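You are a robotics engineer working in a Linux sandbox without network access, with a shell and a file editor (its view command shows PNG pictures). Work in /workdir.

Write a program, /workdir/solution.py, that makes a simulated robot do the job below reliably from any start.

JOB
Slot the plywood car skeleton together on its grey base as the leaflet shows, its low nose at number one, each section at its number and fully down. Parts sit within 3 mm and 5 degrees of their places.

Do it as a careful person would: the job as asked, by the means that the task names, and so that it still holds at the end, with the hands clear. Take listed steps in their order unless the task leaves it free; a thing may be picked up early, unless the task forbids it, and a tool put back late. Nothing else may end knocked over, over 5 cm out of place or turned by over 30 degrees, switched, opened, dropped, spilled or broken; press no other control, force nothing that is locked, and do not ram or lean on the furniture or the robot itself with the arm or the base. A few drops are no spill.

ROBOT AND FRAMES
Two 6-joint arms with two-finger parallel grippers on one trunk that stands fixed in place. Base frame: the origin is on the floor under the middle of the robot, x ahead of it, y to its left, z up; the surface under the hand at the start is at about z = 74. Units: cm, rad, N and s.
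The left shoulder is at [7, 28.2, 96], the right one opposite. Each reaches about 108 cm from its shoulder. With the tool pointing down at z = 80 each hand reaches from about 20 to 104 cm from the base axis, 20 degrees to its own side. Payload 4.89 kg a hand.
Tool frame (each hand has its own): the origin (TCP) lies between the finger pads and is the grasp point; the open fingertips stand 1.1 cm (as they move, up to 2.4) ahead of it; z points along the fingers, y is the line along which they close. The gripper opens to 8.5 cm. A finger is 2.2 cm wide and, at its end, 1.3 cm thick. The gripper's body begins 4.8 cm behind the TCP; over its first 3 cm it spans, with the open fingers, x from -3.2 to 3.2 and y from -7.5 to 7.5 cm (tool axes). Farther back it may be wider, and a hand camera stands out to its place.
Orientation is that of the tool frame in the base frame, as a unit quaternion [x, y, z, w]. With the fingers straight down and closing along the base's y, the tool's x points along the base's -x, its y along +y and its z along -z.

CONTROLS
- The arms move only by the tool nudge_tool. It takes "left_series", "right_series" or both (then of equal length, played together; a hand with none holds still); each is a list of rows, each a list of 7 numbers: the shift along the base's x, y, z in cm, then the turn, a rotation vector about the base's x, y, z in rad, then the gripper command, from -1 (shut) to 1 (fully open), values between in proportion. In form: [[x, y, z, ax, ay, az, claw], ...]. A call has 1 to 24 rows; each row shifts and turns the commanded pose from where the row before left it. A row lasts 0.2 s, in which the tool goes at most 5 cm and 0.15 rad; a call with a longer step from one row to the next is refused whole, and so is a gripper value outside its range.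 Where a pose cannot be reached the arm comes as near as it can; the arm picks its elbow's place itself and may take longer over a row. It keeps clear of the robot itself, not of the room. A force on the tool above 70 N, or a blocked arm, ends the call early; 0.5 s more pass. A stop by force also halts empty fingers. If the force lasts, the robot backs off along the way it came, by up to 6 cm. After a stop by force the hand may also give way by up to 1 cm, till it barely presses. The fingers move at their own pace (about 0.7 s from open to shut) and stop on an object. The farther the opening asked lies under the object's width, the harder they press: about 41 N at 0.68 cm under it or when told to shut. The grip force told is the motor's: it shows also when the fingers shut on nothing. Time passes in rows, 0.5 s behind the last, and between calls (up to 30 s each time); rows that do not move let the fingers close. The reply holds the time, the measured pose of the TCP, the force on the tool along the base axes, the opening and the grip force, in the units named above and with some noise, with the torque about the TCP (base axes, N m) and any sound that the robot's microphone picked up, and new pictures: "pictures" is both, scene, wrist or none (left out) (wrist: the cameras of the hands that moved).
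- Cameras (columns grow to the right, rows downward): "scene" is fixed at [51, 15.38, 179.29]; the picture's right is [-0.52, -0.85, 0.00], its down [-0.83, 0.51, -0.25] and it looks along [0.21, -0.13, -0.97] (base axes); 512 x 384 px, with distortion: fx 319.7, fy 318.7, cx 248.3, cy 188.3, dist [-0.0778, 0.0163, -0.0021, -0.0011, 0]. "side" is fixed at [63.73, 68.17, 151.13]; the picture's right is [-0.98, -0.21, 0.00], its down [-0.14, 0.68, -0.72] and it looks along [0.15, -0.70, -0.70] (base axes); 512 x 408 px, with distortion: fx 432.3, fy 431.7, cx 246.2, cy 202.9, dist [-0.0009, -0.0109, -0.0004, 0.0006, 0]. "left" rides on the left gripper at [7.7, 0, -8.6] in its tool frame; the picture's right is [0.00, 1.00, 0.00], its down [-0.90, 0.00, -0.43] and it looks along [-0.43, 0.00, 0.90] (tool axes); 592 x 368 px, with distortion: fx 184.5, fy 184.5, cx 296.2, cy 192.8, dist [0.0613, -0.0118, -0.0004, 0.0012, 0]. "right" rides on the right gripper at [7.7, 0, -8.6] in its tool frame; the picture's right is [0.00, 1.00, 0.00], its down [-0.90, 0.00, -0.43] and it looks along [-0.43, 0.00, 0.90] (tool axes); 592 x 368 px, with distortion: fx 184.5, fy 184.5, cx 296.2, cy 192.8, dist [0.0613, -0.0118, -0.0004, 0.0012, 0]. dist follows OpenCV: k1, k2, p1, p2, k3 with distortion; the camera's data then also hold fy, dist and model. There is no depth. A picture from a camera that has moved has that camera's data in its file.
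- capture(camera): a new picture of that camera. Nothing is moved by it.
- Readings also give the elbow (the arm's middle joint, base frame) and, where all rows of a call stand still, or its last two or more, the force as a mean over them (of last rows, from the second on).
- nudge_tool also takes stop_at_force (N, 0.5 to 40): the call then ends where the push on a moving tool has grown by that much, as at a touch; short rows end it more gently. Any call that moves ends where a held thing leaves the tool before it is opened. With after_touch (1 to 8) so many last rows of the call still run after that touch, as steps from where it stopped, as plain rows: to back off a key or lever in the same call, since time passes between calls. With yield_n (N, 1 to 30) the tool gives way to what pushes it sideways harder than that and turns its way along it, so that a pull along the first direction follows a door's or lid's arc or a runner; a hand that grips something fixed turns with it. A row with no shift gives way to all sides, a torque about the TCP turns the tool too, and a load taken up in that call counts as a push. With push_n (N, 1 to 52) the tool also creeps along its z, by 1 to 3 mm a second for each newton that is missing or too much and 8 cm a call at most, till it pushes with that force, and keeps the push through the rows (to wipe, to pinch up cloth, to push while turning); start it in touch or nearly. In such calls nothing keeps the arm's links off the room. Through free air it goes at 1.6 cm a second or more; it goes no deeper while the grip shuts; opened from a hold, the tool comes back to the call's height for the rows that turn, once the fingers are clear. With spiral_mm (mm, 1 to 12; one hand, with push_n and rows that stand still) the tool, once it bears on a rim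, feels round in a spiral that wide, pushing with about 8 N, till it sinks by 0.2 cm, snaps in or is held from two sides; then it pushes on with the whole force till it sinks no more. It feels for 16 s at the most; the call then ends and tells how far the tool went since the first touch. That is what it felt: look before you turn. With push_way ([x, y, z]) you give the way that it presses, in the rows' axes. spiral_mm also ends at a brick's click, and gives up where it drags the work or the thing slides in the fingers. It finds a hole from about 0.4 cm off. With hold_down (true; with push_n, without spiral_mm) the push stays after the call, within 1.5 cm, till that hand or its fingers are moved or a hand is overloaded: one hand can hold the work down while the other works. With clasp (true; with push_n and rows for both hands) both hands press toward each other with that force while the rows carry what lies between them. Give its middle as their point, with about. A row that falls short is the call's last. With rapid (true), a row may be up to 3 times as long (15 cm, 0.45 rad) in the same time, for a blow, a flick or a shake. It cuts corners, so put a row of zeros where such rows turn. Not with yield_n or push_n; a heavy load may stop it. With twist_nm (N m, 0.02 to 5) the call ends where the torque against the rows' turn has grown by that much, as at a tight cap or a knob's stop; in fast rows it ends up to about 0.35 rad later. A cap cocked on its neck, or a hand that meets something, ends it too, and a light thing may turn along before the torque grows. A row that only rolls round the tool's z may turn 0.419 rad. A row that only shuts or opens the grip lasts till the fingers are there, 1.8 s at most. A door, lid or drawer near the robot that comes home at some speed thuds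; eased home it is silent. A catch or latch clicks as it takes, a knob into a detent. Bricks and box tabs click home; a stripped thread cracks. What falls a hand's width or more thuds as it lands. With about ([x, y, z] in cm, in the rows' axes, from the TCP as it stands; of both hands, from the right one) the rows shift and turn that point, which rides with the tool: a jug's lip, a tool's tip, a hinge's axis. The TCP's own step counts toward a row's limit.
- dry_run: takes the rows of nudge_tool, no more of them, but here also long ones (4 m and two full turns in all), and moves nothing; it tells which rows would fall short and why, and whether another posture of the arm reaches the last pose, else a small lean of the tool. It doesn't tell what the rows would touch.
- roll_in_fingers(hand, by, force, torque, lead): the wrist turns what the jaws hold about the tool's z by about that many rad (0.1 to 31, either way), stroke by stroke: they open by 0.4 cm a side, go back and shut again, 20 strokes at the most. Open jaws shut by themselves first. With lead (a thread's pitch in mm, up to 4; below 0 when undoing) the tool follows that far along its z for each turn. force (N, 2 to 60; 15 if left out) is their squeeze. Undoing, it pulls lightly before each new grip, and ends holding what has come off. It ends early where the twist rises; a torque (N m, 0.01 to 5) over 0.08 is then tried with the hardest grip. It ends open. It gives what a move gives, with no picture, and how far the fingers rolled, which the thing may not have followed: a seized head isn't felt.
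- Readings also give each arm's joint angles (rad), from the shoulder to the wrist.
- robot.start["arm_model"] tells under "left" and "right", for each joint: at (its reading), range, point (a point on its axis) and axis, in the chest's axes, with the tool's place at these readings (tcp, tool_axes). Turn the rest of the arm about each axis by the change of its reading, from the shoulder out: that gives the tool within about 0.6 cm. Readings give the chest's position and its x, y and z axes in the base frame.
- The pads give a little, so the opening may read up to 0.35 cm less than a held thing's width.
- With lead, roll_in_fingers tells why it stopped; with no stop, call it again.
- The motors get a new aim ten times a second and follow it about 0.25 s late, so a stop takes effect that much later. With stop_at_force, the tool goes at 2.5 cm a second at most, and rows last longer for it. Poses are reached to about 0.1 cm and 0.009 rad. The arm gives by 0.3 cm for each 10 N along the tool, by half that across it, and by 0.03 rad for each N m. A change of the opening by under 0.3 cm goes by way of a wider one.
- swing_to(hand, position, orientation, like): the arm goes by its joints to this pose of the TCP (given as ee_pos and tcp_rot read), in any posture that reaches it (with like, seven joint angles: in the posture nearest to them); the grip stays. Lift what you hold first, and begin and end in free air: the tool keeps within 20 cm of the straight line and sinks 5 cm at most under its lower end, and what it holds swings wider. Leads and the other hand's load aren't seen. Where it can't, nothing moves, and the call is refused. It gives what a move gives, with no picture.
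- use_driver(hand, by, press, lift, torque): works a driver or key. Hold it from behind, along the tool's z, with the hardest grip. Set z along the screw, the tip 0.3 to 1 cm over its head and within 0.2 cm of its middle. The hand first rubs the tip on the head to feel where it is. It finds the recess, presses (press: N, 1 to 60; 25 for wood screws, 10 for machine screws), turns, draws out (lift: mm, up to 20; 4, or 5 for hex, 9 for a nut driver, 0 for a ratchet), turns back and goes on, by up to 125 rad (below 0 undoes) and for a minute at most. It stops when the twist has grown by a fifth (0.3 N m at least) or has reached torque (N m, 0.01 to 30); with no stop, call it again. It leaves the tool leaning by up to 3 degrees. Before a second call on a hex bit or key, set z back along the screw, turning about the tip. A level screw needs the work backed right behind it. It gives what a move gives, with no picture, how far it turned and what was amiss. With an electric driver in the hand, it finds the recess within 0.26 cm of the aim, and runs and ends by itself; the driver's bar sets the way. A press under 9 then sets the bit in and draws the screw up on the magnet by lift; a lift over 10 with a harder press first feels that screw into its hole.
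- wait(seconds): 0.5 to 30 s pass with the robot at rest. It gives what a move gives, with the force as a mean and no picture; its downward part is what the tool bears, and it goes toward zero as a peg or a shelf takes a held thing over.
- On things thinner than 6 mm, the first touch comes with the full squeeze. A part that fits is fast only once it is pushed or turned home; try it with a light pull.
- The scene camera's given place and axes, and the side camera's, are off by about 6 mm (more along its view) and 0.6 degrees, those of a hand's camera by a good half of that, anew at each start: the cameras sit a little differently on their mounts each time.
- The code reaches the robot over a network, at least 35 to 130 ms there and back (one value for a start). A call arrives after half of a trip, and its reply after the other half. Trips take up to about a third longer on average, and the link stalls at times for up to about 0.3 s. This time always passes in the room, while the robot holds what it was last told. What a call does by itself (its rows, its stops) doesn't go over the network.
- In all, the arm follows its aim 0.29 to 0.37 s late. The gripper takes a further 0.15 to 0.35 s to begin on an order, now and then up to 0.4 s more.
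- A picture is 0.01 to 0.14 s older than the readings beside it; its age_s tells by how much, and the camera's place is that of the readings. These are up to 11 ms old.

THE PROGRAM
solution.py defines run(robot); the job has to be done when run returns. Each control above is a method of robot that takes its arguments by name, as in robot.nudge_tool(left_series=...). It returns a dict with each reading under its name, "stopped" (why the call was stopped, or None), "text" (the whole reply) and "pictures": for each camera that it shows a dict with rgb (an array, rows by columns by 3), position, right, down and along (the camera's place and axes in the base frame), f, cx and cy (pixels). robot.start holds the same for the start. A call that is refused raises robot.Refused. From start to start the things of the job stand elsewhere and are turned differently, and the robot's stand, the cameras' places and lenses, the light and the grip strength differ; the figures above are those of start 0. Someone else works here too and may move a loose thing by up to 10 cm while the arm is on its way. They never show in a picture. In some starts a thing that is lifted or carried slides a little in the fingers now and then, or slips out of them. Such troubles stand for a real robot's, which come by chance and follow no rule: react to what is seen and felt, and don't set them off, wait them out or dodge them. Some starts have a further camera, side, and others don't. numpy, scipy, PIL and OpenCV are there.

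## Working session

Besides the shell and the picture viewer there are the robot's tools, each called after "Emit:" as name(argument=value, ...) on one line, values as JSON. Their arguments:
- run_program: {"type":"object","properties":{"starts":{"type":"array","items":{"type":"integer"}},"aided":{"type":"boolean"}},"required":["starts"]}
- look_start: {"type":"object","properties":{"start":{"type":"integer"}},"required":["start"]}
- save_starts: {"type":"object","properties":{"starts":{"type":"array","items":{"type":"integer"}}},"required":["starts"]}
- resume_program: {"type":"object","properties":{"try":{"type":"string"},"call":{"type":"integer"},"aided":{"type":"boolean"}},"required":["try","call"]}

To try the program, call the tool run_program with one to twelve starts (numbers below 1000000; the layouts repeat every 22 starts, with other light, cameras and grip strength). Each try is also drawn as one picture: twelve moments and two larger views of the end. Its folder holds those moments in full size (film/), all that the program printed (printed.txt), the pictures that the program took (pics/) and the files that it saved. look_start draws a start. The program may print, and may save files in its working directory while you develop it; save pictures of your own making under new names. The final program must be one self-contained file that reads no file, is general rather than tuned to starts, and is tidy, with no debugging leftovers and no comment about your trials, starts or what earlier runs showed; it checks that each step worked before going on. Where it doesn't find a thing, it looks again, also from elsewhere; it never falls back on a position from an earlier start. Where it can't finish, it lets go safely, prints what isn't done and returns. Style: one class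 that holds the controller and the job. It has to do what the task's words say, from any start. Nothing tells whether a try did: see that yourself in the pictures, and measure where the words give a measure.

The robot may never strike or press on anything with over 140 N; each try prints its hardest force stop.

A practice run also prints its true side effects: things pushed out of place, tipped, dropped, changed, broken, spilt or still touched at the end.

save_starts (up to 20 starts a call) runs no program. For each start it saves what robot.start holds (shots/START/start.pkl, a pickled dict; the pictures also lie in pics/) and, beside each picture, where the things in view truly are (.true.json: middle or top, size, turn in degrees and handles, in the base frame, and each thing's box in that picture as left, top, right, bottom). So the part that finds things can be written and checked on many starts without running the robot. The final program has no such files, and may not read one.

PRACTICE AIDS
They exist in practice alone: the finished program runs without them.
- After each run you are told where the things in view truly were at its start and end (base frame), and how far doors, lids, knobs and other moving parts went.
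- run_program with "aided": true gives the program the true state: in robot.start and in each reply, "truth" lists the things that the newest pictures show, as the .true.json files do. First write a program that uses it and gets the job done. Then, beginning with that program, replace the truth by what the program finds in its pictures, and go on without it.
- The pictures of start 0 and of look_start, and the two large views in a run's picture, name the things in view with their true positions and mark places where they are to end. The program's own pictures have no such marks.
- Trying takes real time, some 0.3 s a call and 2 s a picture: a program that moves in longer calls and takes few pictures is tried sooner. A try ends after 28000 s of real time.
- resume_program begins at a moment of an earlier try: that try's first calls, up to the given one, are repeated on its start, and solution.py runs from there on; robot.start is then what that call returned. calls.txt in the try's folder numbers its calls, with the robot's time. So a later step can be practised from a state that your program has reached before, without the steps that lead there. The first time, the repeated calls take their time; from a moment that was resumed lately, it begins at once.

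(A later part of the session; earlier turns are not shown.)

```bash
cd /workdir; for s in 18 7 11; do echo "--- $s"; grep -n "fit_base" runs/029_start$s/log.txt | cut -c1-110 | awk '{print}' | head -14; done; python3 - <<'E'
import re,numpy as np
num=r'[-+]?\d*\.?\d+(?:e[-+]?\d+)?'
for s in (18,7,11,2):
    L=open(f'/workdir/runs/029_start{s}/log.txt').read().split('\n')
    for i,l in enumerate(L):
        m=re.search(r' F\[(.*?)\]',l)
        if m:
            F=[float(x) for x in re.findall(num,m[1])]
            if np.hypot(F[0],F[1])>4.5: print(s,i,l[:190])
E
```

```text
--- 18
178:   fit_base  share 1.0 moved [ 0.01 -0.03  0.  ] [ 0.    0.   -0.15]  at 
248:   fit_base  share 1.0 moved [-0.01  0.01  0.  ] [ 0.    0.   -0.02]  at 
349:   fit_base  share 1.0 moved [-0.06  0.5   0.  ] [0.   0.   0.15]  at 
445:   fit_base  share 1.0 moved [ 0.01 -0.    0.  ] [ 0.    0.   -0.06]  at 
543:   fit_base  share 0.0 moved [ 0.98 -0.62  0.  ] [ 0.    0.   -1.39]  at 
544:   fit_base  share 1.0 moved [0.23 0.28 0.  ] [0.   0.   1.53]  at 
--- 7
180:   fit_base  share 1.0 moved [ 0.02 -0.01  0.  ] [0.   0.   0.04]  at 
265:   fit_base  share 1.0 moved [0.04 0.97 0.  ] [0.   0.   0.05]  at 
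377:   fit_base  share 1.0 moved [ 0.02 -0.02  0.  ] [0.   0.   0.02]  at 
471:   fit_base  share 1.0 moved [0.01 0.01 0.  ] [0.   0.   0.05]  at 
568:   fit_base  share 1.0 moved [-0.01 -0.01  0.  ] [ 0.    0.   -0.04]  at 
672:   fit_base  share 1.0 moved [0.03 0.5  0.  ] [ 0.    0.   -0.15]  at 
784:   fit_base  share 0.0 moved [ 0.26 -0.48  0.  ] [ 0.   0.  -1.1]  at 
785:   fit_base  share 1.0 moved [-0.16  0.42  0.  ] [0.   0.   1.82]  at 
--- 11
180:   fit_base  share 1.0 moved [0.02 0.02 0.  ] [0.   0.   0.08]  at 
268:   fit_base  share 1.0 moved [-0.    0.01  0.  ] [0.   0.   0.01]  at 
383:   fit_base  share 1.0 moved [0.01 0.   0.  ] [0.   0.   0.01]  at 
491:   fit_base  share 1.0 moved [0.12 0.47 0.  ] [ 0.    0.   -0.12]  at 
593:   fit_base  share 1.0 moved [ 0.01 -0.01  0.  ] [ 0.    0.   -0.02]  at 
18 324 #180 t432 R n6 d[0. 0. 0.] r0.000 g4.4  -> [  7.66 -13.96   6.98] F[0.26, -6.76, 6.84] T[-0.34, -0.05, -0.01] o4.55 4.9N
18 514 #299 t696 R n6 d[0. 0. 0.] r0.000 g4.4  -> [ -5.62 -29.53   5.16] F[-0.89, -6.99, 7.58] T[-0.35, 0.05, 0.02] o4.64 7.6N
7 240 #121 t282 R n6 d[0. 0. 0.] r0.000 g4.4  -> [  7.38 -20.02   5.14] F[-0.95, -7.56, 7.35] T[-0.41, -0.03, -0.01] o4.56 6.5N
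7 648 #334 t830 R n6 d[0. 0. 0.] r0.000 g4.4  -> [-5.24  7.32  6.27] F[-0.18, -4.83, 6.39] T[-0.29, 0.02, -0.03] o4.49 4.0N
7 743 #386 t960 R n6 d[0. 0. 0.] r0.000 g4.4  -> [ -5.47 -13.7    6.23] F[-0.12, -6.34, 6.36] T[-0.29, 0.03, 0.02] o4.69 6.1N
7 744 #387 t962 R n2 d[-0.04  3.2  -0.29] r0.019 g4.4 {'stop_at_force': 5} -> [ -5.48 -10.48   6.08] F[-0.4, -9.2, 11.0] T[-0.4, 0.03, 0.03] o4.72 7.5N
11 467 #230 t553 R n6 d[0. 0. 0.] r0.000 g4.4  -> [ -5.43 -19.76   5.47] F[-1.93, -6.92, 5.06] T[-0.29, 0.03, -0.03] o4.45 4.6N
2 456 #232 t566 R n6 d[0. 0. 0.] r0.000 g4.4  -> [ -5.26 -13.63   6.59] F[-0.5, -6.72, 7.77] T[-0.37, 0.02, -0.01] o4.52 5.3N
```

```bash
cd /workdir && sed -n 511,521p runs/029_start18/log.txt | cut -c1-220; echo; sed -n 740,760p runs/029_start7/log.txt | cut -c1-220; sed -n 320,328p runs/029_start18/log.txt | cut -c1-220
```

```text
#296 t686 R n6 d[0.  0.  2.8] r0.000 g4.4 {'stop_at_force': 15} -> [ -5.94 -35.38   4.02] F[0.1, -0.1, 0.0] T[0.02, 0.01, 0.01] o5.34 23.5N
   DROP the near rear wheel 16 29
#297 t692 R n18 d[0.41 9.01 0.7 ] r0.768 g5.9 {'stop_at_force': 5} -> [ -5.54 -29.26   4.95] F[-0.1, -1.1, 1.5] T[-0.07, -0.01, -0.02] o5.98 0.9N stopped in row 18 (right hand): the force on the tool changed by as much a
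#298 t694 R n1 d[0 0 0] r0.000 g4.2 {'seconds': 1.0} -> [ -5.55 -29.32   4.89] F[-0.27, -1.43, 1.3] T[-0.06, 0.03, 0.0] o6.01 1.4N
#299 t696 R n6 d[0. 0. 0.] r0.000 g4.4  -> [ -5.62 -29.53   5.16] F[-0.89, -6.99, 7.58] T[-0.35, 0.05, 0.02] o4.64 7.6N
#300 t699 R n10 d[ 0.08 19.03  0.76] r0.012 g4.4 {'stop_at_force': 5} -> [ -5.35 -24.45   4.99] F[0.0, 1.0, 1.5] T[0.06, 0.02, -0.03] o4.7 12.9N stopped in row 3 (right hand): the force on the tool changed by as much as 
   DROP the near rear wheel 1 4
#301 t700 R n3 d[-0.18 -1.92 -0.27] r0.004 g5.3  -> [ -5.56 -26.44   4.78] F[-0.11, -0.05, 0.39] T[0.01, -0.01, 0.01] o5.38 0.0N
#302 t702 R n1 d[0 0 0] r0.000 g4.2 {'seconds': 1.0} -> [ -5.56 -26.43   4.78] F[-0.08, -0.01, 0.16] T[0.03, -0.01, 0.0] o5.38 0.0N
#303 t704 R n6 d[0. 0. 0.] r0.000 g4.4  -> [ -5.57 -26.54   4.82] F[-0.31, -1.74, 1.56] T[-0.1, 0.04, -0.01] o4.41 1.2N
!! place_wheel RuntimeError('it slipped out of the fingers')

   DROP the near rear wheel 26 32
#383 t952 R n24 d[-35.52   6.97   1.21] r0.015 g4.4 {'stop_at_force': 5} -> [ -5.3  -19.34   5.26] F[0.7, -0.3, -0.5] T[0.03, -0.01, -0.01] o5.35 22.7N
#384 t956 R n4 d[0.   7.95 0.87] r0.000 g5.9 {'stop_at_force': 5} -> [ -5.46 -13.52   6.  ] F[-0.4, -2.2, 1.6] T[-0.13, 0.02, 0.0] o5.99 1.3N stopped in row 4 (right hand): the force on the tool changed by as much as was
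#385 t958 R n1 d[0 0 0] r0.000 g4.2 {'seconds': 1.0} -> [ -5.46 -13.57   5.94] F[-0.01, -1.9, 1.55] T[-0.08, 0.03, 0.0] o5.99 1.3N
#386 t960 R n6 d[0. 0. 0.] r0.000 g4.4  -> [ -5.47 -13.7    6.23] F[-0.12, -6.34, 6.36] T[-0.29, 0.03, 0.02] o4.69 6.1N
#387 t962 R n2 d[-0.04  3.2  -0.29] r0.019 g4.4 {'stop_at_force': 5} -> [ -5.48 -10.48   6.08] F[-0.4, -9.2, 11.0] T[-0.4, 0.03, 0.03] o4.72 7.5N
#388 t963 R n4 d[-0.03 -0.02 -1.74] r0.000 g4.4 {'stop_at_force': 5} -> [ -5.43 -10.41   6.16] F[-0.2, -3.0, 2.8] T[-0.1, -0.01, 0.03] o4.72 7.0N stopped in row 3 (right hand): the force on the tool changed by as much as
!! place_wheel RuntimeError('it met something on its way down')
== place_wheel the near rear wheel
#389 capture right
   fit_wheel  share 0.16 moved [-0.17 -0.94  0.22] [0.05 0.   4.81]  at [ -4.38 -10.58   5.93] x[-0.09, 1.0, 0.01] y[-1.0, -0.09, 0.0] z[0.0, -0.01, 1.0]
#390 t965 R n5 d[-0.08 -0.09 -0.22] r0.009 g4.4 {'stop_at_force': 5} -> [ -5.44 -10.43   6.27] F[1.0, -2.6, 7.4] T[-0.05, -0.01, 0.0] o4.6 5.7N
#391 t966 R n4 d[-0.07 -0.07 -1.93] r0.000 g4.4 {'stop_at_force': 5} -> [ -5.44 -10.47   6.24] F[0.3, -1.5, 1.8] T[-0.05, 0.0, 0.01] o4.6 5.7N stopped in row 3 (right hand): the force on the tool changed by as much as wa
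!! place_wheel RuntimeError('it met something on its way down')
== place_wheel the near rear wheel
#392 capture right
   fit_wheel  share 0.21 moved [-0.04 -2.51 -0.2 ] [ -0.08   0.   -18.  ]  at [ -2.82 -10.51   5.6 ] x[0.31, 0.95, 0.0] y[-0.95, 0.31, -0.0] z[-0.0, -0.0, 1.0]
#393 t969 R n5 d[-0.07 -0.03 -0.3 ] r0.005 g4.4 {'stop_at_force': 5} -> [ -5.66 -10.49   6.22] F[0.9, -1.0, 1.1] T[-0.08, 0.02, 0.0] o4.51 4.5N stopped in row 5 (right hand): the force on the tool changed by as much as w
!! place_wheel RuntimeError('it slipped out of the fingers')
== inspect
#394 t970 R n6 d[ 0.    0.   10.01] r0.000 g4.4  -> [ -5.52 -10.43   7.51] F[-0.5, 0.3, -0.4] T[0.0, 0.02, 0.03] o4.31 0.1N stopped in row 3 (right hand): the held thing left the tool; the commanded pose is now the measu
#176 t421 R n1 d[0. 0. 0.] r0.000 g4.4  -> [  7.24 -21.37   2.67] F[0.03, -0.15, 0.34] T[0.03, 0.02, 0.0] o5.36 20.6N
#177 t423 R n6 d[0.  0.  2.8] r0.000 g4.4 {'stop_at_force': 15} -> [  7.21 -21.33   5.44] F[0.0, 0.0, -0.3] T[0.02, -0.04, -0.03] o5.36 21.0N
   DROP the far rear wheel 9 15
#178 t428 R n11 d[0.41 8.68 1.06] r0.199 g6.0 {'stop_at_force': 5} -> [  7.59 -13.71   6.6 ] F[0.0, -1.6, 1.6] T[-0.1, 0.01, -0.03] o6.02 1.2N stopped in row 11 (right hand): the force on the tool changed by as much as w
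#179 t430 R n1 d[0 0 0] r0.000 g4.2 {'seconds': 1.0} -> [  7.6  -13.72   6.61] F[0.14, -1.9, 1.61] T[-0.08, 0.0, 0.02] o6.02 0.8N
#180 t432 R n6 d[0. 0. 0.] r0.000 g4.4  -> [  7.66 -13.96   6.98] F[0.26, -6.76, 6.84] T[-0.34, -0.05, -0.01] o4.55 4.9N
#181 t434 R n2 d[-0.05  3.28 -0.48] r0.014 g4.4 {'stop_at_force': 5} -> [  7.75 -13.79   6.98] F[-0.9, -0.6, 0.6] T[-0.01, -0.05, 0.01] o4.41 0.7N stopped in row 1 (right hand): the force on the tool changed by as much a
!! place_wheel RuntimeError('it slipped out of the fingers')
== inspect
```

```bash
cd /workdir && grep -n "DROP\|^!!\|^== insp\|plan_wheel" runs/029_start0/log.txt | cut -c1-140 | head -40; n=$(grep -n "plan_wheel None" runs/029_start0/log.txt | head -1 | cut -d: -f1); sed -n "$((n-30)),$((n))p" runs/029_start0/log.txt | grep fit_wheel | awk '$3>0.75' | cut -c1-200 | head; for s in 0 9 13 14; do grep -A1 DROP runs/029_start$s/log.txt | grep "^#" | cut -c1-100; echo; done
```

```text
186:== inspect
269:   plan_wheel (3s) cost=0.4 width=5.4 gape=7.2 hand=right index=8 grip [-0.  -0.   0.4] [ 0.  0. -1.]
281:   DROP the far front wheel 0 41
286:!! place_wheel RuntimeError('it slipped out of the fingers')
287:== inspect
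290:!! inspect RuntimeError('stopped in row 3 (right hand): the held thing left the tool; the commanded pose is now the measured one')
291:== inspect
370:   plan_wheel (4s) cost=1.1 width=5.4 gape=7.2 hand=right index=27 grip [-0.   0.   1.1] [ 0. -0. -1.]
398:   plan_wheel (3s) cost=1.9 width=5.4 gape=7.2 hand=right index=31 grip [-0.   -0.38  1.03] [ 0.    0.34 -0.94]
410:   DROP the far rear wheel 16 21
414:!! place_wheel RuntimeError('it slipped out of the fingers')
415:== inspect
534:   plan_wheel (2s) cost=1.9 width=5.4 gape=7.2 hand=right index=5 grip [-0.    0.38  1.03] [ 0.   -0.34 -0.94]
549:!! place_wheel RuntimeError('it slipped out of the fingers')
550:== inspect
678:   plan_wheel (3s) cost=1.2 width=5.4 gape=7.2 hand=right index=13 grip [0.   1.63 0.83] [ 0.   -0.64 -0.77]
706:!! place_wheel RuntimeError('it does not sit in its pocket')
707:== inspect
813:   plan_wheel (5s) cost=1.9 width=5.4 gape=7.2 hand=right index=5 grip [-0.    0.38  1.03] [ 0.   -0.34 -0.94]
844:   plan_wheel (1s) cost=1.2 width=5.4 gape=7.2 hand=right index=13 grip [0.   1.63 0.83] [ 0.   -0.64 -0.77]
857:   DROP the near front wheel 48 57
863:!! place_wheel RuntimeError('it slipped out of the fingers')
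864:== inspect
925:   plan_wheel None (2s)
926:   plan_wheel None (2s)
927:!! place_wheel RuntimeError('no wheel was found within reach')
928:== inspect
1005:   plan_wheel None (2s)
1006:   plan_wheel None (2s)
1007:!! place_wheel RuntimeError('no wheel was found within reach')
1008:== inspect
1081:   plan_wheel None (2s)
1082:   plan_wheel None (2s)
1083:!! place_wheel RuntimeError('no wheel was found within reach')
1084:== inspect
1163:   plan_wheel None (2s)
1164:   plan_wheel None (2s)
1165:!! place_wheel RuntimeError('no wheel was found within reach')
1166:== inspect
1241:   plan_wheel None (2s)
   fit_wheel  share 0.85 moved [-0.01  0.12  0.06] [-0.14 -0.    0.42]  at [-4.11  2.1   2.73] x[-0.31, 0.75, -0.59] y[-0.88, 0.01, 0.47] z[0.36, 0.67, 0.66]
   fit_wheel  share 0.85 moved [-0.01 -0.16  0.39] [-0.43 -0.    0.08]  at [-4.1   2.1   2.73] x[-0.38, -0.59, -0.71] y[-0.88, 0.01, 0.47] z[-0.27, 0.8, -0.53]
   fit_wheel  share 0.85 moved [ 0.01  0.16 -0.4 ] [ 0.14 -0.    0.14]  at [-4.1   2.1   2.73] x[-0.38, -0.6, -0.7] y[-0.88, 0.01, 0.47] z[-0.28, 0.8, -0.53]
   fit_wheel  share 0.85 moved [ 0.05 -0.41 -0.29] [1.22 0.   2.2 ]  at [-4.11  2.1   2.74] x[0.39, 0.57, 0.72] y[-0.88, 0.01, 0.47] z[0.26, -0.82, 0.51]
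   fit_wheel  share 0.85 moved [ 0.04 -0.27 -0.19] [ 0.64 -0.    1.96]  at [-4.1   2.1   2.73] x[0.39, 0.58, 0.72] y[-0.88, 0.01, 0.47] z[0.27, -0.82, 0.51]
   fit_wheel  share 0.85 moved [ 0.01 -0.07 -0.06] [-0.1   0.    0.95]  at [-4.1   2.1   2.73] x[0.39, 0.58, 0.72] y[-0.88, 0.01, 0.47] z[0.27, -0.81, 0.52]
   fit_wheel  share 0.84 moved [-0.    0.    0.01] [-0.09  0.    0.1 ]  at [-4.1   2.1   2.74] x[0.01, 1.0, 0.0] y[-0.88, 0.01, 0.47] z[0.47, -0.0, 0.88]
   fit_wheel  share 0.85 moved [-0.03 -0.07 -0.03] [ 0.82 -0.   -0.2 ]  at [-4.1   2.1   2.74] x[-0.31, 0.75, -0.59] y[-0.88, 0.01, 0.47] z[0.36, 0.66, 0.66]
   fit_wheel  share 0.85 moved [-0.02  0.03  0.02] [ 0.37 -0.    0.23]  at [-4.1   2.1   2.74] x[-0.31, 0.75, -0.59] y[-0.88, 0.01, 0.47] z[0.36, 0.66, 0.66]
   fit_wheel  share 0.85 moved [-0.02  0.12  0.07] [-0.25  0.    0.43]  at [-4.1   2.1   2.74] x[-0.31, 0.75, -0.59] y[-0.88, 0.01, 0.47] z[0.35, 0.67, 0.66]
#121 t268 R n2 d[ 0.73 -0.    0.03] r0.038 g5.9 {'stop_at_force': 5} -> [ -5.84 -23.95   4.73] F[-0.
#179 t429 R n18 d[13.52 13.39  1.17] r0.673 g6.0 {'stop_at_force': 5} -> [  7.96 -12.79   6.7 ] F[-1
#339 t869 R n24 d[-7.76  0.83  0.44] r1.963 g4.4 {'stop_at_force': 5} -> [ -4.86 -36.26   3.6 ] F[0.

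#117 t265 R n24 d[-1.46 -0.03  0.  ] r2.216 g5.9 {'stop_at_force': 5} -> [  7.43 -36.96   3.86] F[-0
#170 t398 R n9 d[ 9.   -0.22  1.6 ] r0.595 g5.9 {'stop_at_force': 5} -> [ -0.01 -23.64   6.99] F[-0.
#225 t531 R n14 d[-8.9   0.49  0.13] r0.935 g6.0 {'stop_at_force': 5} -> [  3.11 -40.2    3.34] F[-0
#286 t686 R n16 d[-6.05 -0.74  0.64] r1.367 g6.0 {'stop_at_force': 5} -> [ -0.49 -40.43   3.71] F[0.

#127 t266 R n24 d[-4.52 -0.01  4.14] r0.098 g4.4 {'stop_at_force': 5} -> [  7.25 -35.83   8.2 ] F[1.
#198 t442 R n5 d[-0.   -1.34  0.  ] r0.000 g6.0 {'stop_at_force': 5} -> [ -2.95 -23.47   5.26] F[-0.
#265 t603 R n4 d[-0.   -2.44  1.32] r0.000 g6.0 {'stop_at_force': 5} -> [ -1.98 -24.27   5.53] F[0.2

#133 t301 R n11 d[2.42 0.08 0.  ] r0.986 g5.9 {'stop_at_force': 5} -> [  0.5  -33.74   4.02] F[-0.4,
#205 t488 R n3 d[ 0.   -0.35  0.  ] r0.000 g5.9 {'stop_at_force': 5} -> [ 30.79 -23.31   4.59] F[0.5
#298 t707 R n7 d[ 0.   -0.93  0.  ] r0.000 g6.0 {'stop_at_force': 5} -> [ 30.06 -13.71   4.44] F[-1.
```

```bash
cd /workdir; cat mk.sh mkdrop.sh; wc -l src/*; cat src/h_job.py
```

```text
#!/bin/sh
# mk.sh [final]
cd /workdir
if [ "$1" = final ]; then cat src/[a-y]_*.py > solution.py; else cat src/[a-z]_*.py > solution.py; fi
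python3 -m py_compile solution.py && wc -l solution.py
#!/bin/sh
# mkdrop.sh MODE SEED
cd /workdir; ./mk.sh; printf "\n_MODE='$1'; _SEED=$2\n" >> solution.py; cat src/zz_drops.txt >> solution.py; python3 -m py_compile solution.py
   173 src/a_geo.py
   231 src/b_see.py
    79 src/c_kit.py
    51 src/collect.py
   136 src/d_wheel.py
   206 src/e_plate.py
   120 src/f_lost.py
   246 src/g_plan.py
   603 src/h_job.py
    99 src/z_dev.py
    32 src/zz_drops.txt
  1976 total


# ------------------------------------------------------------------- the job

SAFE_LEVEL, HEADROOM = 13.8, 2.0
MOST_SETBACKS, MOST_STEPS = 12, 100
STILL = np.zeros(6)

# A lookout is the place of a hand's camera in the kit frame, with the tool's yaw and pitch.
BASE_LOOKOUTS = {hand: [((-2, 26 * side, 22), -90 * side, 40), ((-3, 11 * side, 24), -90 * side, 0), ((-8, 6 * side, 22), 0, 0),
                        ((-4, -5 * side, 23), 90 * side, 0), ((-22, 0, 18), 0, 40)] for hand, side in SIDE.items()}
CAR_LOOKOUTS = [lookout for side in (1, -1) for lookout in (
    ((-20, 9 * side, 20), 0, 35), ((6, 10 * side, 27), 0, 0), ((19, 19 * side, 23), -130 * side, 0))]
RACK_LOOKOUTS = [((7, 42, 22), -90, 15), ((-6, 29, 26), 0, 10)]
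WHEEL_LOOKOUTS = [((-4, 0, 23), 0, 40), ((-8, -28, 30), 0, 5), ((6, -26, 28), 0, 20), ((8, -48, 28), 90, 20)]
SPARE_LOOKOUTS = RACK_LOOKOUTS + [((18, 22, 28), 0, 10), ((18, -8, 28), 0, 10)]
# The yaw, elevation and pitch from which a lost plate is looked for, at first and after that.
BEARINGS = ([(-105, 55, 30), (-55, 50, 35), (0, 85, 0), (0, 48, 37), (55, 50, 35), (105, 55, 30)],
            [(-150, 68, 0), (-80, 38, 45), (80, 38, 45), (150, 68, 0)])


class SkeletonBuilder:
    """Drives both arms and builds the car. A step that goes wrong raises RuntimeError and is tried anew."""

    def __init__(self, robot):
        self.robot, self.readings = robot, robot.start
        chest = np.array(robot.start["chest position"])
        self.arms = {hand: arm_geometry(robot.start["arm_model"][hand], chest) for hand in HANDS}
        self.gapes, self.loads = dict.fromkeys(HANDS, FULL_OPENING), dict.fromkeys(HANDS)
        self.kit, self.mounts = shift(75, 0, BASE_TOP), {}
        self.profiles = [make_profile("the far side profile", 1), make_profile("the near side profile", -1)]
        self.sections = [make_section(number) for number in range(1, len(SECTIONS) + 1)]
        self.pockets = [SimpleNamespace(name=f"the {'far' if x > CAR_X else 'near'} {'front' if y > 0 else 'rear'} wheel",
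                                        seat=shift(x, y, RADIUS) @ LENGTHWISE, placed=False, setbacks=[])
                        for x, y in POCKETS]
        self.loose_wheels, self.tried_grips, self.in_doubt = [], [], False

    # moving

    def pose(self, hand):
        pose = shift(*self.readings[hand + "_ee_pos"])
        pose[:3, :3] = Rotation.from_quat(self.readings[hand + "_tcp_rot"]).as_matrix()
        return pose

    def opening(self, hand):
        return self.readings[hand + "_opening"]

    def holder(self):
        """The hand that holds something, if any."""
        return next((hand for hand in HANDS if self.loads[hand]), None)

    def shut_on_nothing(self, hand):
        return self.opening(hand) < self.gapes[hand] + 0.15

    def check_loads(self):
        for hand, load in self.loads.items():
            if load and self.shut_on_nothing(hand):
                load.pose, self.loads[hand] = self.pose(hand) @ load.held, None
                raise RuntimeError("it slipped out of the fingers")

    def play(self, hand, steps, **guard):
        """Runs steps (a shift and a turn each) and tells whether they ended at a touch."""
        claw = 2 * self.gapes[hand] / FULL_OPENING - 1
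        rows = [np.append(np.round(step, 4), claw).tolist() for step in steps]
        for start in range(0, len(rows), 24):
            self.readings = self.robot.nudge_tool(**{hand + "_series": rows[start:start + 24]}, **guard)
            stopped = self.readings["stopped"]
            if stopped and "as much as was asked" not in stopped:
                self.readings = self.robot.wait(seconds=1.5)
                self.check_loads()
                raise RuntimeError(stopped)
            self.check_loads()
            if stopped:
                return True
        return False

    def follow(self, hand, poses, **guard):
        """Takes a hand through poses, and tells whether that ended at a touch."""
        return any(self.play(hand, steps_through([self.pose(hand)] + poses[start:start + 22]) + [STILL], **guard)
                   for start in range(0, len(poses), 22))

    def slide(self, hand, way, pace=1.0, **guard):
        """Shifts a hand without turning it, and tells whether that ended at a touch."""
        count = int(norm(way) / pace) + 1
        return self.play(hand, [np.append(np.divide(way, count), np.zeros(3))] * count, **guard)

    def set_fingers(self, hand, gape):
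        if gape != self.gapes[hand]:
            self.gapes[hand] = gape
            self.play(hand, [STILL])

    def raised(self, hand, pose, headroom=HEADROOM):
        """The pose lifted until an empty hand clears everything on the table, and a loaded one what lies under it."""
        arm, load = self.arms[hand], self.loads[hand]
        for _ in range(2):
            if load:
                cloud = np.r_[arm_cloud(arm, pose, self.opening(hand)), outline_cloud(load, pose @ load.held)]
                lift = headroom + max(overlap(solid, cloud) for solid in self.surroundings(load))
            else:
                cloud = arm_cloud(arm, pose, self.gapes[hand])
                lift = self.kit[2, 3] + SAFE_LEVEL - np.min(cloud[:, 2] - cloud[:, 3])
            pose = within_reach(arm, shift(z=max(lift, 0.0)) @ pose)
        return pose

    def travel(self, hand, target, gape=FULL_OPENING):
        """Takes an empty hand up, and over everything on the table to a pose at or above the target."""
        arm, start = self.arms[hand], self.pose(hand)
        top = self.raised(hand, start)
        way = climb(arm, start, start[2, 3], top[2, 3])
        if gape != self.gapes[hand]:
            if top[2, 3] > start[2, 3] + 0.5:
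                self.follow(hand, way)
            way, self.gapes[hand] = [], gape
        way += [self.raised(hand, pose) for pose in between(arm, top, self.raised(hand, target), 4.5, 0.14)]
        self.follow(hand, way)

    def haul(self, hand, goal):
        """Carries a load gently to its goal or over it, no higher than it must; after a touch it goes on higher up."""
        for headroom in (HEADROOM, HEADROOM + 5):
            arm, start = self.arms[hand], self.pose(hand)
            course = dogleg(arm, start, self.loads[hand].held, goal, self.kit[:3, 1])
            needed = maximum_filter1d([self.raised(hand, pose, headroom)[2, 3] for pose in course], 9)
            heights = np.minimum(np.maximum.accumulate(needed), np.maximum.accumulate(needed[::-1])[::-1])
            course, heights = course[:-1:2] + course[-1:], [start[2, 3], *heights[:-1:2], heights[-1]]
            way = [step for leg in zip(course, heights, heights[1:]) for step in climb(arm, *leg)]
            if not self.follow(hand, way, stop_at_force=5):
                return
            self.in_doubt = True
            touched = np.argmin(norm(way - self.pose(hand), axis=(1, 2)))
            self.follow(hand, [way[max(touched - 1, 0)]])
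        raise RuntimeError("it met something on its way")

    def park(self, hand):
        if norm(self.pose(hand) - parked(hand)) > 1.0 and not self.loads[hand]:
            self.travel(hand, parked(hand))

    def make_room(self, hand, poses):
        """Parks the other hand unless it is well clear of the poses on its own side."""
        ends = (0, 0, 0), (0, 0, -24)
        idle = np.max(SIDE[hand] * carry(self.pose(OTHER[hand]), ends)[:, 1])
        if min(np.min(SIDE[hand] * carry(pose, ends)[:, 1]) for pose in poses) < idle + 13:
            self.park(OTHER[hand])

    def settle(self, hand, target, point, tolerance=0.07):
        """Brings the hand to a pose nearby, minding most where a point of the tool frame ends."""
        for _ in range(3):
            if norm(rotvec(target @ inv(self.pose(hand)))) < 0.011:
                break
            self.follow(hand, between(self.arms[hand], self.pose(hand), target, 1.0, 0.05))
        for _ in range(4):
            miss = carry(target, point) - carry(self.pose(hand), point)
            if norm(miss[:2]) < tolerance and abs(miss[2]) < 0.2 + tolerance or self.slide(hand, miss, stop_at_force=5):
                break

    def lower(self, hand, target, point, stride=8.0, pace=0.5, way=UP):
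        """Goes down to a pose in stages, the last against a way, until it is there or touches; returns the height left."""
        def miss(pose):
            return carry(pose, point) - carry(self.pose(hand), point)

        for left in [*np.arange(STANDOFF, -miss(target)[2] - 0.8, stride)[::-1], 0.0, 0.0]:
            stage = within_reach(self.arms[hand], shift(*left * UP + min(left, STANDOFF) * (way - UP)) @ target)
            if self.slide(hand, miss(stage), pace, stop_at_force=5) or miss(target)[2] > -0.3:
                break
            if left == STANDOFF and not self.loads[hand]:
                self.settle(hand, stage, point, 0.17)
        return -miss(target)[2]

    def feel_down(self, hand, goal, height):
        """Eases a load down to a height over its goal, giving way to what it meets; returns the height left."""
        point, way = self.loads[hand].held[:3, 3], np.zeros(3)
        for _ in range(18):
            left = carry(self.pose(hand), point)[2] - goal[2, 3] - height
            if left < 0.06:
                break
            way[2] = -min(0.3, left)
            self.play(hand, [np.append(way, np.zeros(3)), STILL, STILL])
            force = np.array(self.readings[hand + "_mean force"])
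            torque = 100 * np.array(self.readings[hand + "_ft_torque"]) - np.cross(self.pose(hand)[:3, :3] @ point, force)
            tipping = torque @ goal[:3, 1]
            way = np.clip(0.04 * np.sign(force) * np.maximum(np.abs(force) - 0.4, 0), -0.12, 0.12)
            if force[2] > 10:
                break
            if abs(tipping) > 27:
                self.slide(hand, way * (1, 1, 0) + 0.1 * np.sign(tipping) * goal[:3, 0] + 0.3 * UP)
                way = np.zeros(3)
        return carry(self.pose(hand), point)[2] - goal[2, 3] - height

    def shut_on(self, hand, thing, target, hold):
        """Shuts the fingers at a target; if they close on about the hold's width, the thing becomes the hand's load."""
        self.set_fingers(hand, max(0.9 * hold.width - 0.5, 0.0))
        if not self.shut_on_nothing(hand) and self.opening(hand) < hold.gape - 0.35:
            thing.held = shift(*(inv(self.pose(hand)) @ target)[:3, 3] * (1, 0, 1)) @ inv(hold.grip)
            self.loads[hand] = thing
        return self.loads[hand] is thing

    def lift(self, hand, target, hold):
        """Lifts what was gripped at a target till it hangs square between the pads, or lowers it again; tells which."""
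        for _ in range(3):
            if self.slide(hand, STANDOFF * UP, 0.5, stop_at_force=15):
                break
            if self.opening(hand) < hold.width + 0.2:
                return True
        self.lower(hand, target, (0, 0, 0))
        return False

    def grasp(self, hand, thing, target, hold, way=UP):
        """Lowers the open fingers over a thing, shuts them on it and lifts it a little."""
        thing.origin = thing.pose
        if self.lower(hand, target, (0, 0, fingertips(hold.width)), way=way) > 0.4:
            trouble = "the fingers met something on their way down"
        elif not self.shut_on(hand, thing, target, hold):
            trouble = "the fingers did not close on it"
        elif not self.lift(hand, target, hold):
            trouble = "it did not come free"
        else:
            return
        self.release(hand, hold.gape, STANDOFF * way)
        raise RuntimeError(trouble)

    def release(self, hand, gape, way):
        self.loads[hand] = None
        self.set_fingers(hand, min(gape, FULL_OPENING))
        self.slide(hand, way, 1.5)

    def put_back(self):
        """Sets what a hand still holds down where it came from."""
        if hand := self.holder():
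            load = self.loads[hand]
            target, point = load.origin @ inv(load.held), load.held[:3, 3]
            self.park(OTHER[hand])
            self.haul(hand, load.origin)
            self.settle(hand, self.raised(hand, target), point)
            self.lower(hand, target, point)
            self.release(hand, self.opening(hand) + LETTING_GO, STANDOFF * way_out(target))

    # looking

    def look(self, camera):
        picture = self.robot.capture(camera=camera)["pictures"][camera]
        view = make_view(camera, picture, self.opening(camera) if camera in HANDS else None)
        view.pose = view.pose @ self.mounts.get(camera, np.eye(4))
        return view

    def look_from(self, hand, lookouts):
        views = []
        for lookout in lookouts:
            self.park(OTHER[hand])
            self.travel(hand, self.kit @ tool_pose(*lookout))
            views.append(self.look(hand))
        return views

    def look_around(self, lookouts):
        """Views from the lookouts, each taken by the hand that reaches it best."""
        def viewer(lookout):
            return max(HANDS, key=lambda hand: posture(self.arms[hand], self.kit @ tool_pose(*lookout))[0])

        hands = sorted(HANDS, key=lambda hand: -norm(self.pose(hand) - parked(hand)))
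        return [view for hand in hands for view in self.look_from(hand, [each for each in lookouts if viewer(each) == hand])]

    def resting(self, without=None):
        return [plate for plate in self.profiles + self.sections if plate.resting and plate is not without]

    def screened(self, views, without=None):
        """The views, knowing what the plates at rest cover in them."""
        return [veiled(view, self.resting(without)) for view in views]

    def solids(self, without=None):
        seated = [self.kit @ pocket.seat for pocket in self.pockets if pocket.placed]
        return fixtures(self.kit) + self.resting(without) + [wheel_solid(wheel) for wheel in seated]

    def surroundings(self, without=None):
        return self.solids(without) + [wheel_solid(wheel) for wheel in self.loose_wheels]

    def find_base(self):
        """Finds the base, and with its help how each camera truly sits; returns the views taken."""
        def overviews():
            yield self.look("scene")
            for each in HANDS:
                yield from self.look_from(each, [((-15, 10 * SIDE[each], 45), 0, 0)])

        for hand in HANDS:
            self.park(hand)
        for overview in overviews():
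< truncated lines 305-338 >
...   for pocket in self.pockets:
            pose, share = fit_wheel(views, self.kit @ pocket.seat, 0.6, 0.3, 0.02)
            if share > 0.43 and is_seated(pose, self.kit @ pocket.seat):
                pocket.placed = True
            elif pocket.placed:
                emptied.append((share, pocket))
        seated = [self.kit @ pocket.seat for pocket in self.pockets if pocket.placed]
        guesses = self.loose_wheels + spot_wheels(views, self.kit) + [hub for view in views for hub in spot_hubs(view, self.kit)]
        wheels = []
        for pose, share in sorted((fit_wheel(views, guess, 1.0, 0.5, 0.08) for guess in guesses), key=lambda fit: -fit[1]):
            fresh = all(norm((pose - other)[:3, 3]) > 1.2 for other in seated + wheels)
            if share > 0.52 and fresh and could_rest(inv(self.kit) @ pose):
                wheels.append(pose @ turn("y", np.degrees(np.arctan2(pose[2, 0], pose[2, 2]))))
        for _, pocket in sorted(emptied, key=first)[:max(len(seated + wheels) - len(self.pockets), 0)]:
            pocket.placed = False
        empty = sum(not pocket.placed for pocket in self.pockets)
        self.loose_wheels = wheels[:empty]
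        return len(self.pockets) - empty + len(self.loose_wheels)

    def find_plate(self, plate):
        """Looks from all round for a plate that is not where it was thought to be."""
        spot = np.clip(carry(inv(self.kit), plate.pose[:3, 3]), (-5, -25, 0), (24, 33, 0))
        views = []
        for bearings, enough in zip(BEARINGS, (0.72, 0.62)):
            views += self.look_around([(carry(turn("z", yaw) @ turn("y", rise), (-31, 0, 0)) + spot, yaw, pitch)
                                       for yaw, rise, pitch in bearings])
            self.follow_base(views)
            if self.check_plate(plate, views):
                return
            score, pose = locate_plate(self.screened(views), self.kit, plate, self.resting())
            if score > enough:
                plate.pose, plate.resting = pose, True
                return
        raise RuntimeError("it was not found")

    def check_plate(self, plate, views):
        """Tells whether a plate shows at its place in the car, fully down."""
        goal = self.kit @ plate.seats[0]
        plate.placed = plate.resting = sits_at(self.screened(views, plate), plate, goal)
        plate.pose = goal if plate.placed else plate.pose
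        return plate.placed

    def survey(self):
        views = self.find_base()
        holders = [[shift(x, 0, BOARD) @ turn("z", yaw) for yaw in (90, -90)] for x in PROFILE_HOLDERS]
        holders += [[shift(x, y, BOARD) @ LENGTHWISE for x, y in SECTION_HOLDERS]] * len(self.sections)
        matches = [(*match_crest(views if plate.colour is None else views[5:7], plate, self.kit @ places), plate)
                   for plate, places in zip(self.profiles + self.sections, holders)]
        for score, pose, plate in sorted(matches, key=first, reverse=True):
            plate.pose, plate.home = pose, inv(self.kit) @ pose
            plate.resting = score > 0.18 and all(norm((pose - other.pose)[:3, 3]) > 2.0 for other in self.resting(plate))
        self.find_wheels(views)

    def inspect(self):
        """Checks what has been built so far, and finds the wheels that are still loose."""
        wheels_in = all(pocket.placed for pocket in self.pockets)
        views = self.look_around(CAR_LOOKOUTS + ([] if wheels_in else WHEEL_LOOKOUTS[1:]))
        self.follow_base(views)
        for profile in self.profiles:
            if profile.placed and not self.sections[0].placed:
                self.check_plate(profile, views)
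        if self.find_wheels(views) < len(self.pockets):
            self.find_wheels(views + self.look_around(SPARE_LOOKOUTS + (WHEEL_LOOKOUTS[1:] if wheels_in else [])))
        self.in_doubt = False

    # plates

    def take_plate(self, plate, goals):
        """Grips a plate and lifts it; returns the goal that suits the grip, or None."""
        plan = plan_plate(self.arms, self.surroundings(plate), plate, goals, self.tried_grips)
        plate.resting = False
        if plan is None:
            raise RuntimeError("the fingers cannot get at it")
        hand, pick = plan.hand, plate.pose @ plan.pick
        standoff = shift(*STANDOFF * way_out(pick))
        self.tried_grips.append(pick)
        self.make_room(hand, [pick, parked(OTHER[hand]) if plan.goal is None else plan.goal @ plan.grip])
        self.travel(hand, standoff @ pick, plan.gape)
        if plate.pose[2, 2] > 0.99:
            pose, shares = fit_standing([self.look(hand)], plate, plate.pose)
            if shares[0] < 0.5:
                raise RuntimeError("it was not where it had been")
            plate.pose, pick = pose, pose @ plan.pick
        self.settle(hand, self.raised(hand, standoff @ pick), (0, 0, fingertips(plan.width)), 0.4)
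        self.grasp(hand, plate, pick, plan, way_out(pick))
        return plan.goal

    def hand_over(self, plate, goals):
        """Passes a plate to the other hand, which takes it so that it can be set in; returns the goal for that."""
        giver = self.holder()
        taker = OTHER[giver]
        plan = plan_handover(self.arms, self.surroundings(plate), plate, goals, giver, self.opening(giver))
        if plan is None:
            raise RuntimeError("it cannot be set in as it is held")
        self.park(taker)
        self.haul(giver, plan.pose)
        self.travel(taker, plan.pose @ plan.grip @ shift(z=-PASSING_STANDOFF), plan.gape)
        pose = self.pose(giver) @ plate.held
        for advance, slack in ((0.0, 1.5), (4.0, 0.6)):
            pose, shares = fit_plate([self.look(hand) for hand in HANDS], plate, pose, slack)
            target = pose @ plan.grip
            self.settle(taker, target @ shift(z=-4.0), (0, 0, fingertips(plan.width)), 0.2)
            if shares.max() < 0.45 or self.slide(taker, advance * target[:3, 2], 0.5, stop_at_force=5):
                break
        else:
            if self.shut_on(taker, plate, target, plan):
                self.release(giver, self.opening(giver) + LETTING_GO, -PASSING_STANDOFF * self.pose(giver)[:3, 2])
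                self.park(giver)
                plate.origin = self.kit @ plate.home
                return plan.goal
        self.release(taker, plan.gape, -PASSING_STANDOFF * self.pose(taker)[:3, 2])
        raise RuntimeError("the other hand could not take it")

    def watch_plate(self, hand, plate, searches):
        """Measures with the other hand's camera how a plate sits in a hand."""
        view = self.look(OTHER[hand])
        for search in searches:
            pose, shares = fit_facing(view, plate, self.pose(hand) @ plate.held, search)
            if shares[0] > 0.45:
                plate.held = inv(self.pose(hand)) @ pose
                return
        raise RuntimeError("it could not be seen in the hand")

    def insert(self, plate, goal):
        """Carries a plate over its goal, eases it down into its forks or slots and lets go of it."""
        hand, seat = self.holder(), inv(self.kit) @ goal
        x, y, z = seat[:3, 3]
        if plate.colour is None:
            aside = min(SIDE[hand] * inv(plate.held)[0, 3], 0.0)
            lookout, mouth = ((x - 27, SIDE[hand] * aside, 20), 0, 50), FORK_HEIGHT
        else:
            lookout = (x, y - 28 * SIDE[hand], 20), 90 * SIDE[hand], 50
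            mouth = np.interp(y - 0.55 * np.sign(y + 1), self.profiles[0].xs, self.profiles[0].tops) - z
        self.haul(hand, goal)
        self.travel(OTHER[hand], self.kit @ tool_pose(*lookout))
        if self.in_doubt:
            self.follow_base([self.look(OTHER[hand])])
        goal = self.kit @ seat
        entry = shift(z=mouth + 0.5) @ goal
        self.watch_plate(hand, plate, (2.0, 4.0))
        self.settle(hand, self.raised(hand, goal @ inv(plate.held)), plate.held[:3, 3], 0.4)
        if self.lower(hand, entry @ inv(plate.held), plate.held[:3, 3]) > 0.4:
            raise RuntimeError("it met something on its way down")
        self.watch_plate(hand, plate, (0.8,))
        self.settle(hand, entry @ inv(plate.held), plate.held[:3, 3])
        if plate.colour is None:
            if self.feel_down(hand, goal, 1.2) > 0.2:
                raise RuntimeError("it did not pass the stops")
            plate.held = inv(self.pose(hand)) @ shift(z=carry(self.pose(hand), plate.held[:3, 3])[2] - goal[2, 3]) @ goal
        for _ in range(3):
            left = self.lower(hand, goal @ inv(plate.held), plate.held[:3, 3], 3.0, 0.4)
            if left < 0.2 or plate.colour is None or self.feel_down(hand, goal, max(left - 1.0, 0.0)) > 0.3:
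                break
        if left > 1.8:
            raise RuntimeError("it did not go down")
        plate.pose = goal
        self.release(hand, PLY_GAPE, 3.0 * UP)

    def place_plate(self, plate):
        hand, goals = self.holder(), list(self.kit @ plate.seats)
        if hand:
            goal = plan_insertion(self.arms[hand], self.surroundings(plate), plate, goals, inv(plate.held))[1]
        else:
            goal = self.take_plate(plate, goals)
        self.insert(plate, self.hand_over(plate, goals) if goal is None else goal)
        if not self.check_plate(plate, [self.look(hand) for hand in HANDS]):
            raise RuntimeError("it does not sit in its place")

    # wheels

    def sight_wheel(self, hand, wheel, slack):
        pose, share = fit_wheel(self.screened([self.look(hand)]), wheel, slack, 0.03, 0.01)
        if share < 0.5:
            raise RuntimeError("it was not where it had been")
        return pose

    def take_wheel(self, seats):
        leaflet, *solids = self.solids()
        plan = (plan_wheel(self.arms, [leaflet] + solids, self.loose_wheels, seats, self.tried_grips)
                or plan_wheel(self.arms, solids, self.loose_wheels, seats, self.tried_grips))
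        if plan is None:
            raise RuntimeError("no wheel was found within reach")
        hand, grip, hub = plan.hand, plan.grip, inv(plan.grip)[:3, 3]
        self.tried_grips.append(plan.frame @ grip)
        self.make_room(hand, [frame @ grip for frame in (plan.frame, *seats)])
        self.travel(hand, plan.frame @ grip, plan.gape)
        wheel = self.sight_wheel(hand, plan.frame, 1.0)
        self.settle(hand, self.raised(hand, wheel @ grip), hub, 0.6)
        if self.slide(hand, carry(shift(z=5) @ wheel @ grip, hub) - carry(self.pose(hand), hub), 0.5, stop_at_force=5):
            raise RuntimeError("the fingers met something on their way down")
        wheel = self.sight_wheel(hand, wheel, 0.6)
        self.settle(hand, shift(z=5) @ wheel @ grip, hub, 0.25)
        self.grasp(hand, SimpleNamespace(pose=wheel, points=WHEEL_RIM), wheel @ grip, plan)
        self.loose_wheels = [other for other in self.loose_wheels if other is not plan.wheel]

    def watch_wheel(self, hand, slack):
        """Measures with its own camera how a wheel sits in a hand."""
        guess = self.pose(hand) @ self.loads[hand].held
        wheel, share = fit_wheel(self.screened([self.look(hand)]), guess, slack, slack, 0.01)
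        if share > 0.7:
            self.loads[hand].held = inv(self.pose(hand)) @ wheel

    def place_wheel(self, pocket):
        """Carries a wheel round the car to a pocket, or to the relay if it cannot be set in as it is held."""
        seat = self.kit @ pocket.seat
        seats = seat, self.kit @ RELAY
        if self.holder():
            self.watch_wheel(self.holder(), 1.5)
        else:
            self.take_wheel(seats)
        hand = self.holder()
        wheel = self.loads[hand]
        goal = plan_seating(self.arms[hand], self.surroundings(), seats, inv(wheel.held))[1]
        if goal is None:
            raise RuntimeError("it cannot be set in as it is held")
        here = self.pose(hand) @ wheel.held
        beside = carry(inv(self.kit), here[:3, 3])[1] - CROSSING_Y
        if beside > 0 and (abs(goal[0, 3] - here[0, 3]) > 4 or norm(rotvec(goal @ inv(here))) > 0.4):
            self.haul(hand, shift(*-beside * self.kit[:3, 1]) @ here)
        self.haul(hand, goal)
        self.settle(hand, self.raised(hand, goal @ inv(wheel.held)), wheel.held[:3, 3], 0.3)
        if self.lower(hand, shift(z=1.2) @ goal @ inv(wheel.held), wheel.held[:3, 3], 12.0) > 0.4:
            raise RuntimeError("it met something on its way down")
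        self.watch_wheel(hand, 0.6)
        self.settle(hand, shift(z=1.2) @ goal @ inv(wheel.held), wheel.held[:3, 3], 0.1)
        if self.feel_down(hand, goal, 0.0) > 0.25:
            raise RuntimeError("it did not go down")
        self.release(hand, WHEEL_RELEASE, 4.0 * UP)
        pocket.placed = is_seated(self.sight_wheel(hand, goal, 0.6), seat)
        if not pocket.placed:
            raise RuntimeError("it does not sit in its pocket")

    # the whole

    def attempt(self, step, *arguments):
        """Runs a step; returns what went wrong in it, or None."""
        try:
            step(*arguments)
        except (RuntimeError, self.robot.Refused) as setback:
            self.in_doubt = True
            return str(setback)

    def persist(self, step, *arguments):
        """Runs a step until it works, a few times at the most, and tells whether it did."""
        return any(self.attempt(step, *arguments) is None for _ in range(3))

    def advance(self, stage, part):
        """Does the next thing that a part needs. The car is looked over after a setback, and between the stages."""
        if self.holder() and len(part.setbacks) % 3 == 0:
            self.put_back()
        elif not self.holder() and stage is not self.pockets and not part.resting:
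            self.find_plate(part)
        elif not self.holder() and self.in_doubt:
            self.inspect()
        else:
            place = self.place_wheel if stage is self.pockets else self.place_plate
            place(part)
            self.in_doubt = all(each.placed for each in stage)

    def unfinished(self):
        """The parts that are not in place, each with its stage, in the leaflet's order."""
        return [(stage, part) for stage in (self.profiles, self.pockets, self.sections) for part in stage if not part.placed]

    def assemble(self):
        for _ in range(MOST_STEPS):
            if not self.unfinished():
                return
            stage, part = self.unfinished()[0]
            if setback := self.attempt(self.advance, stage, part):
                part.setbacks.append(setback)
                if len(part.setbacks) == MOST_SETBACKS:
                    return

    def build(self):
        if self.persist(self.survey):
            self.assemble()
        else:
            print("The base was not found.")
        self.persist(self.put_back)
        for hand in HANDS:
            self.persist(self.park, hand)
        for _, part in self.unfinished():
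            print(f"Not done: {part.name} is not in place.", *(f"Last try: {last}." for last in part.setbacks[-1:]))


def run(robot):
    SkeletonBuilder(robot).build()
```

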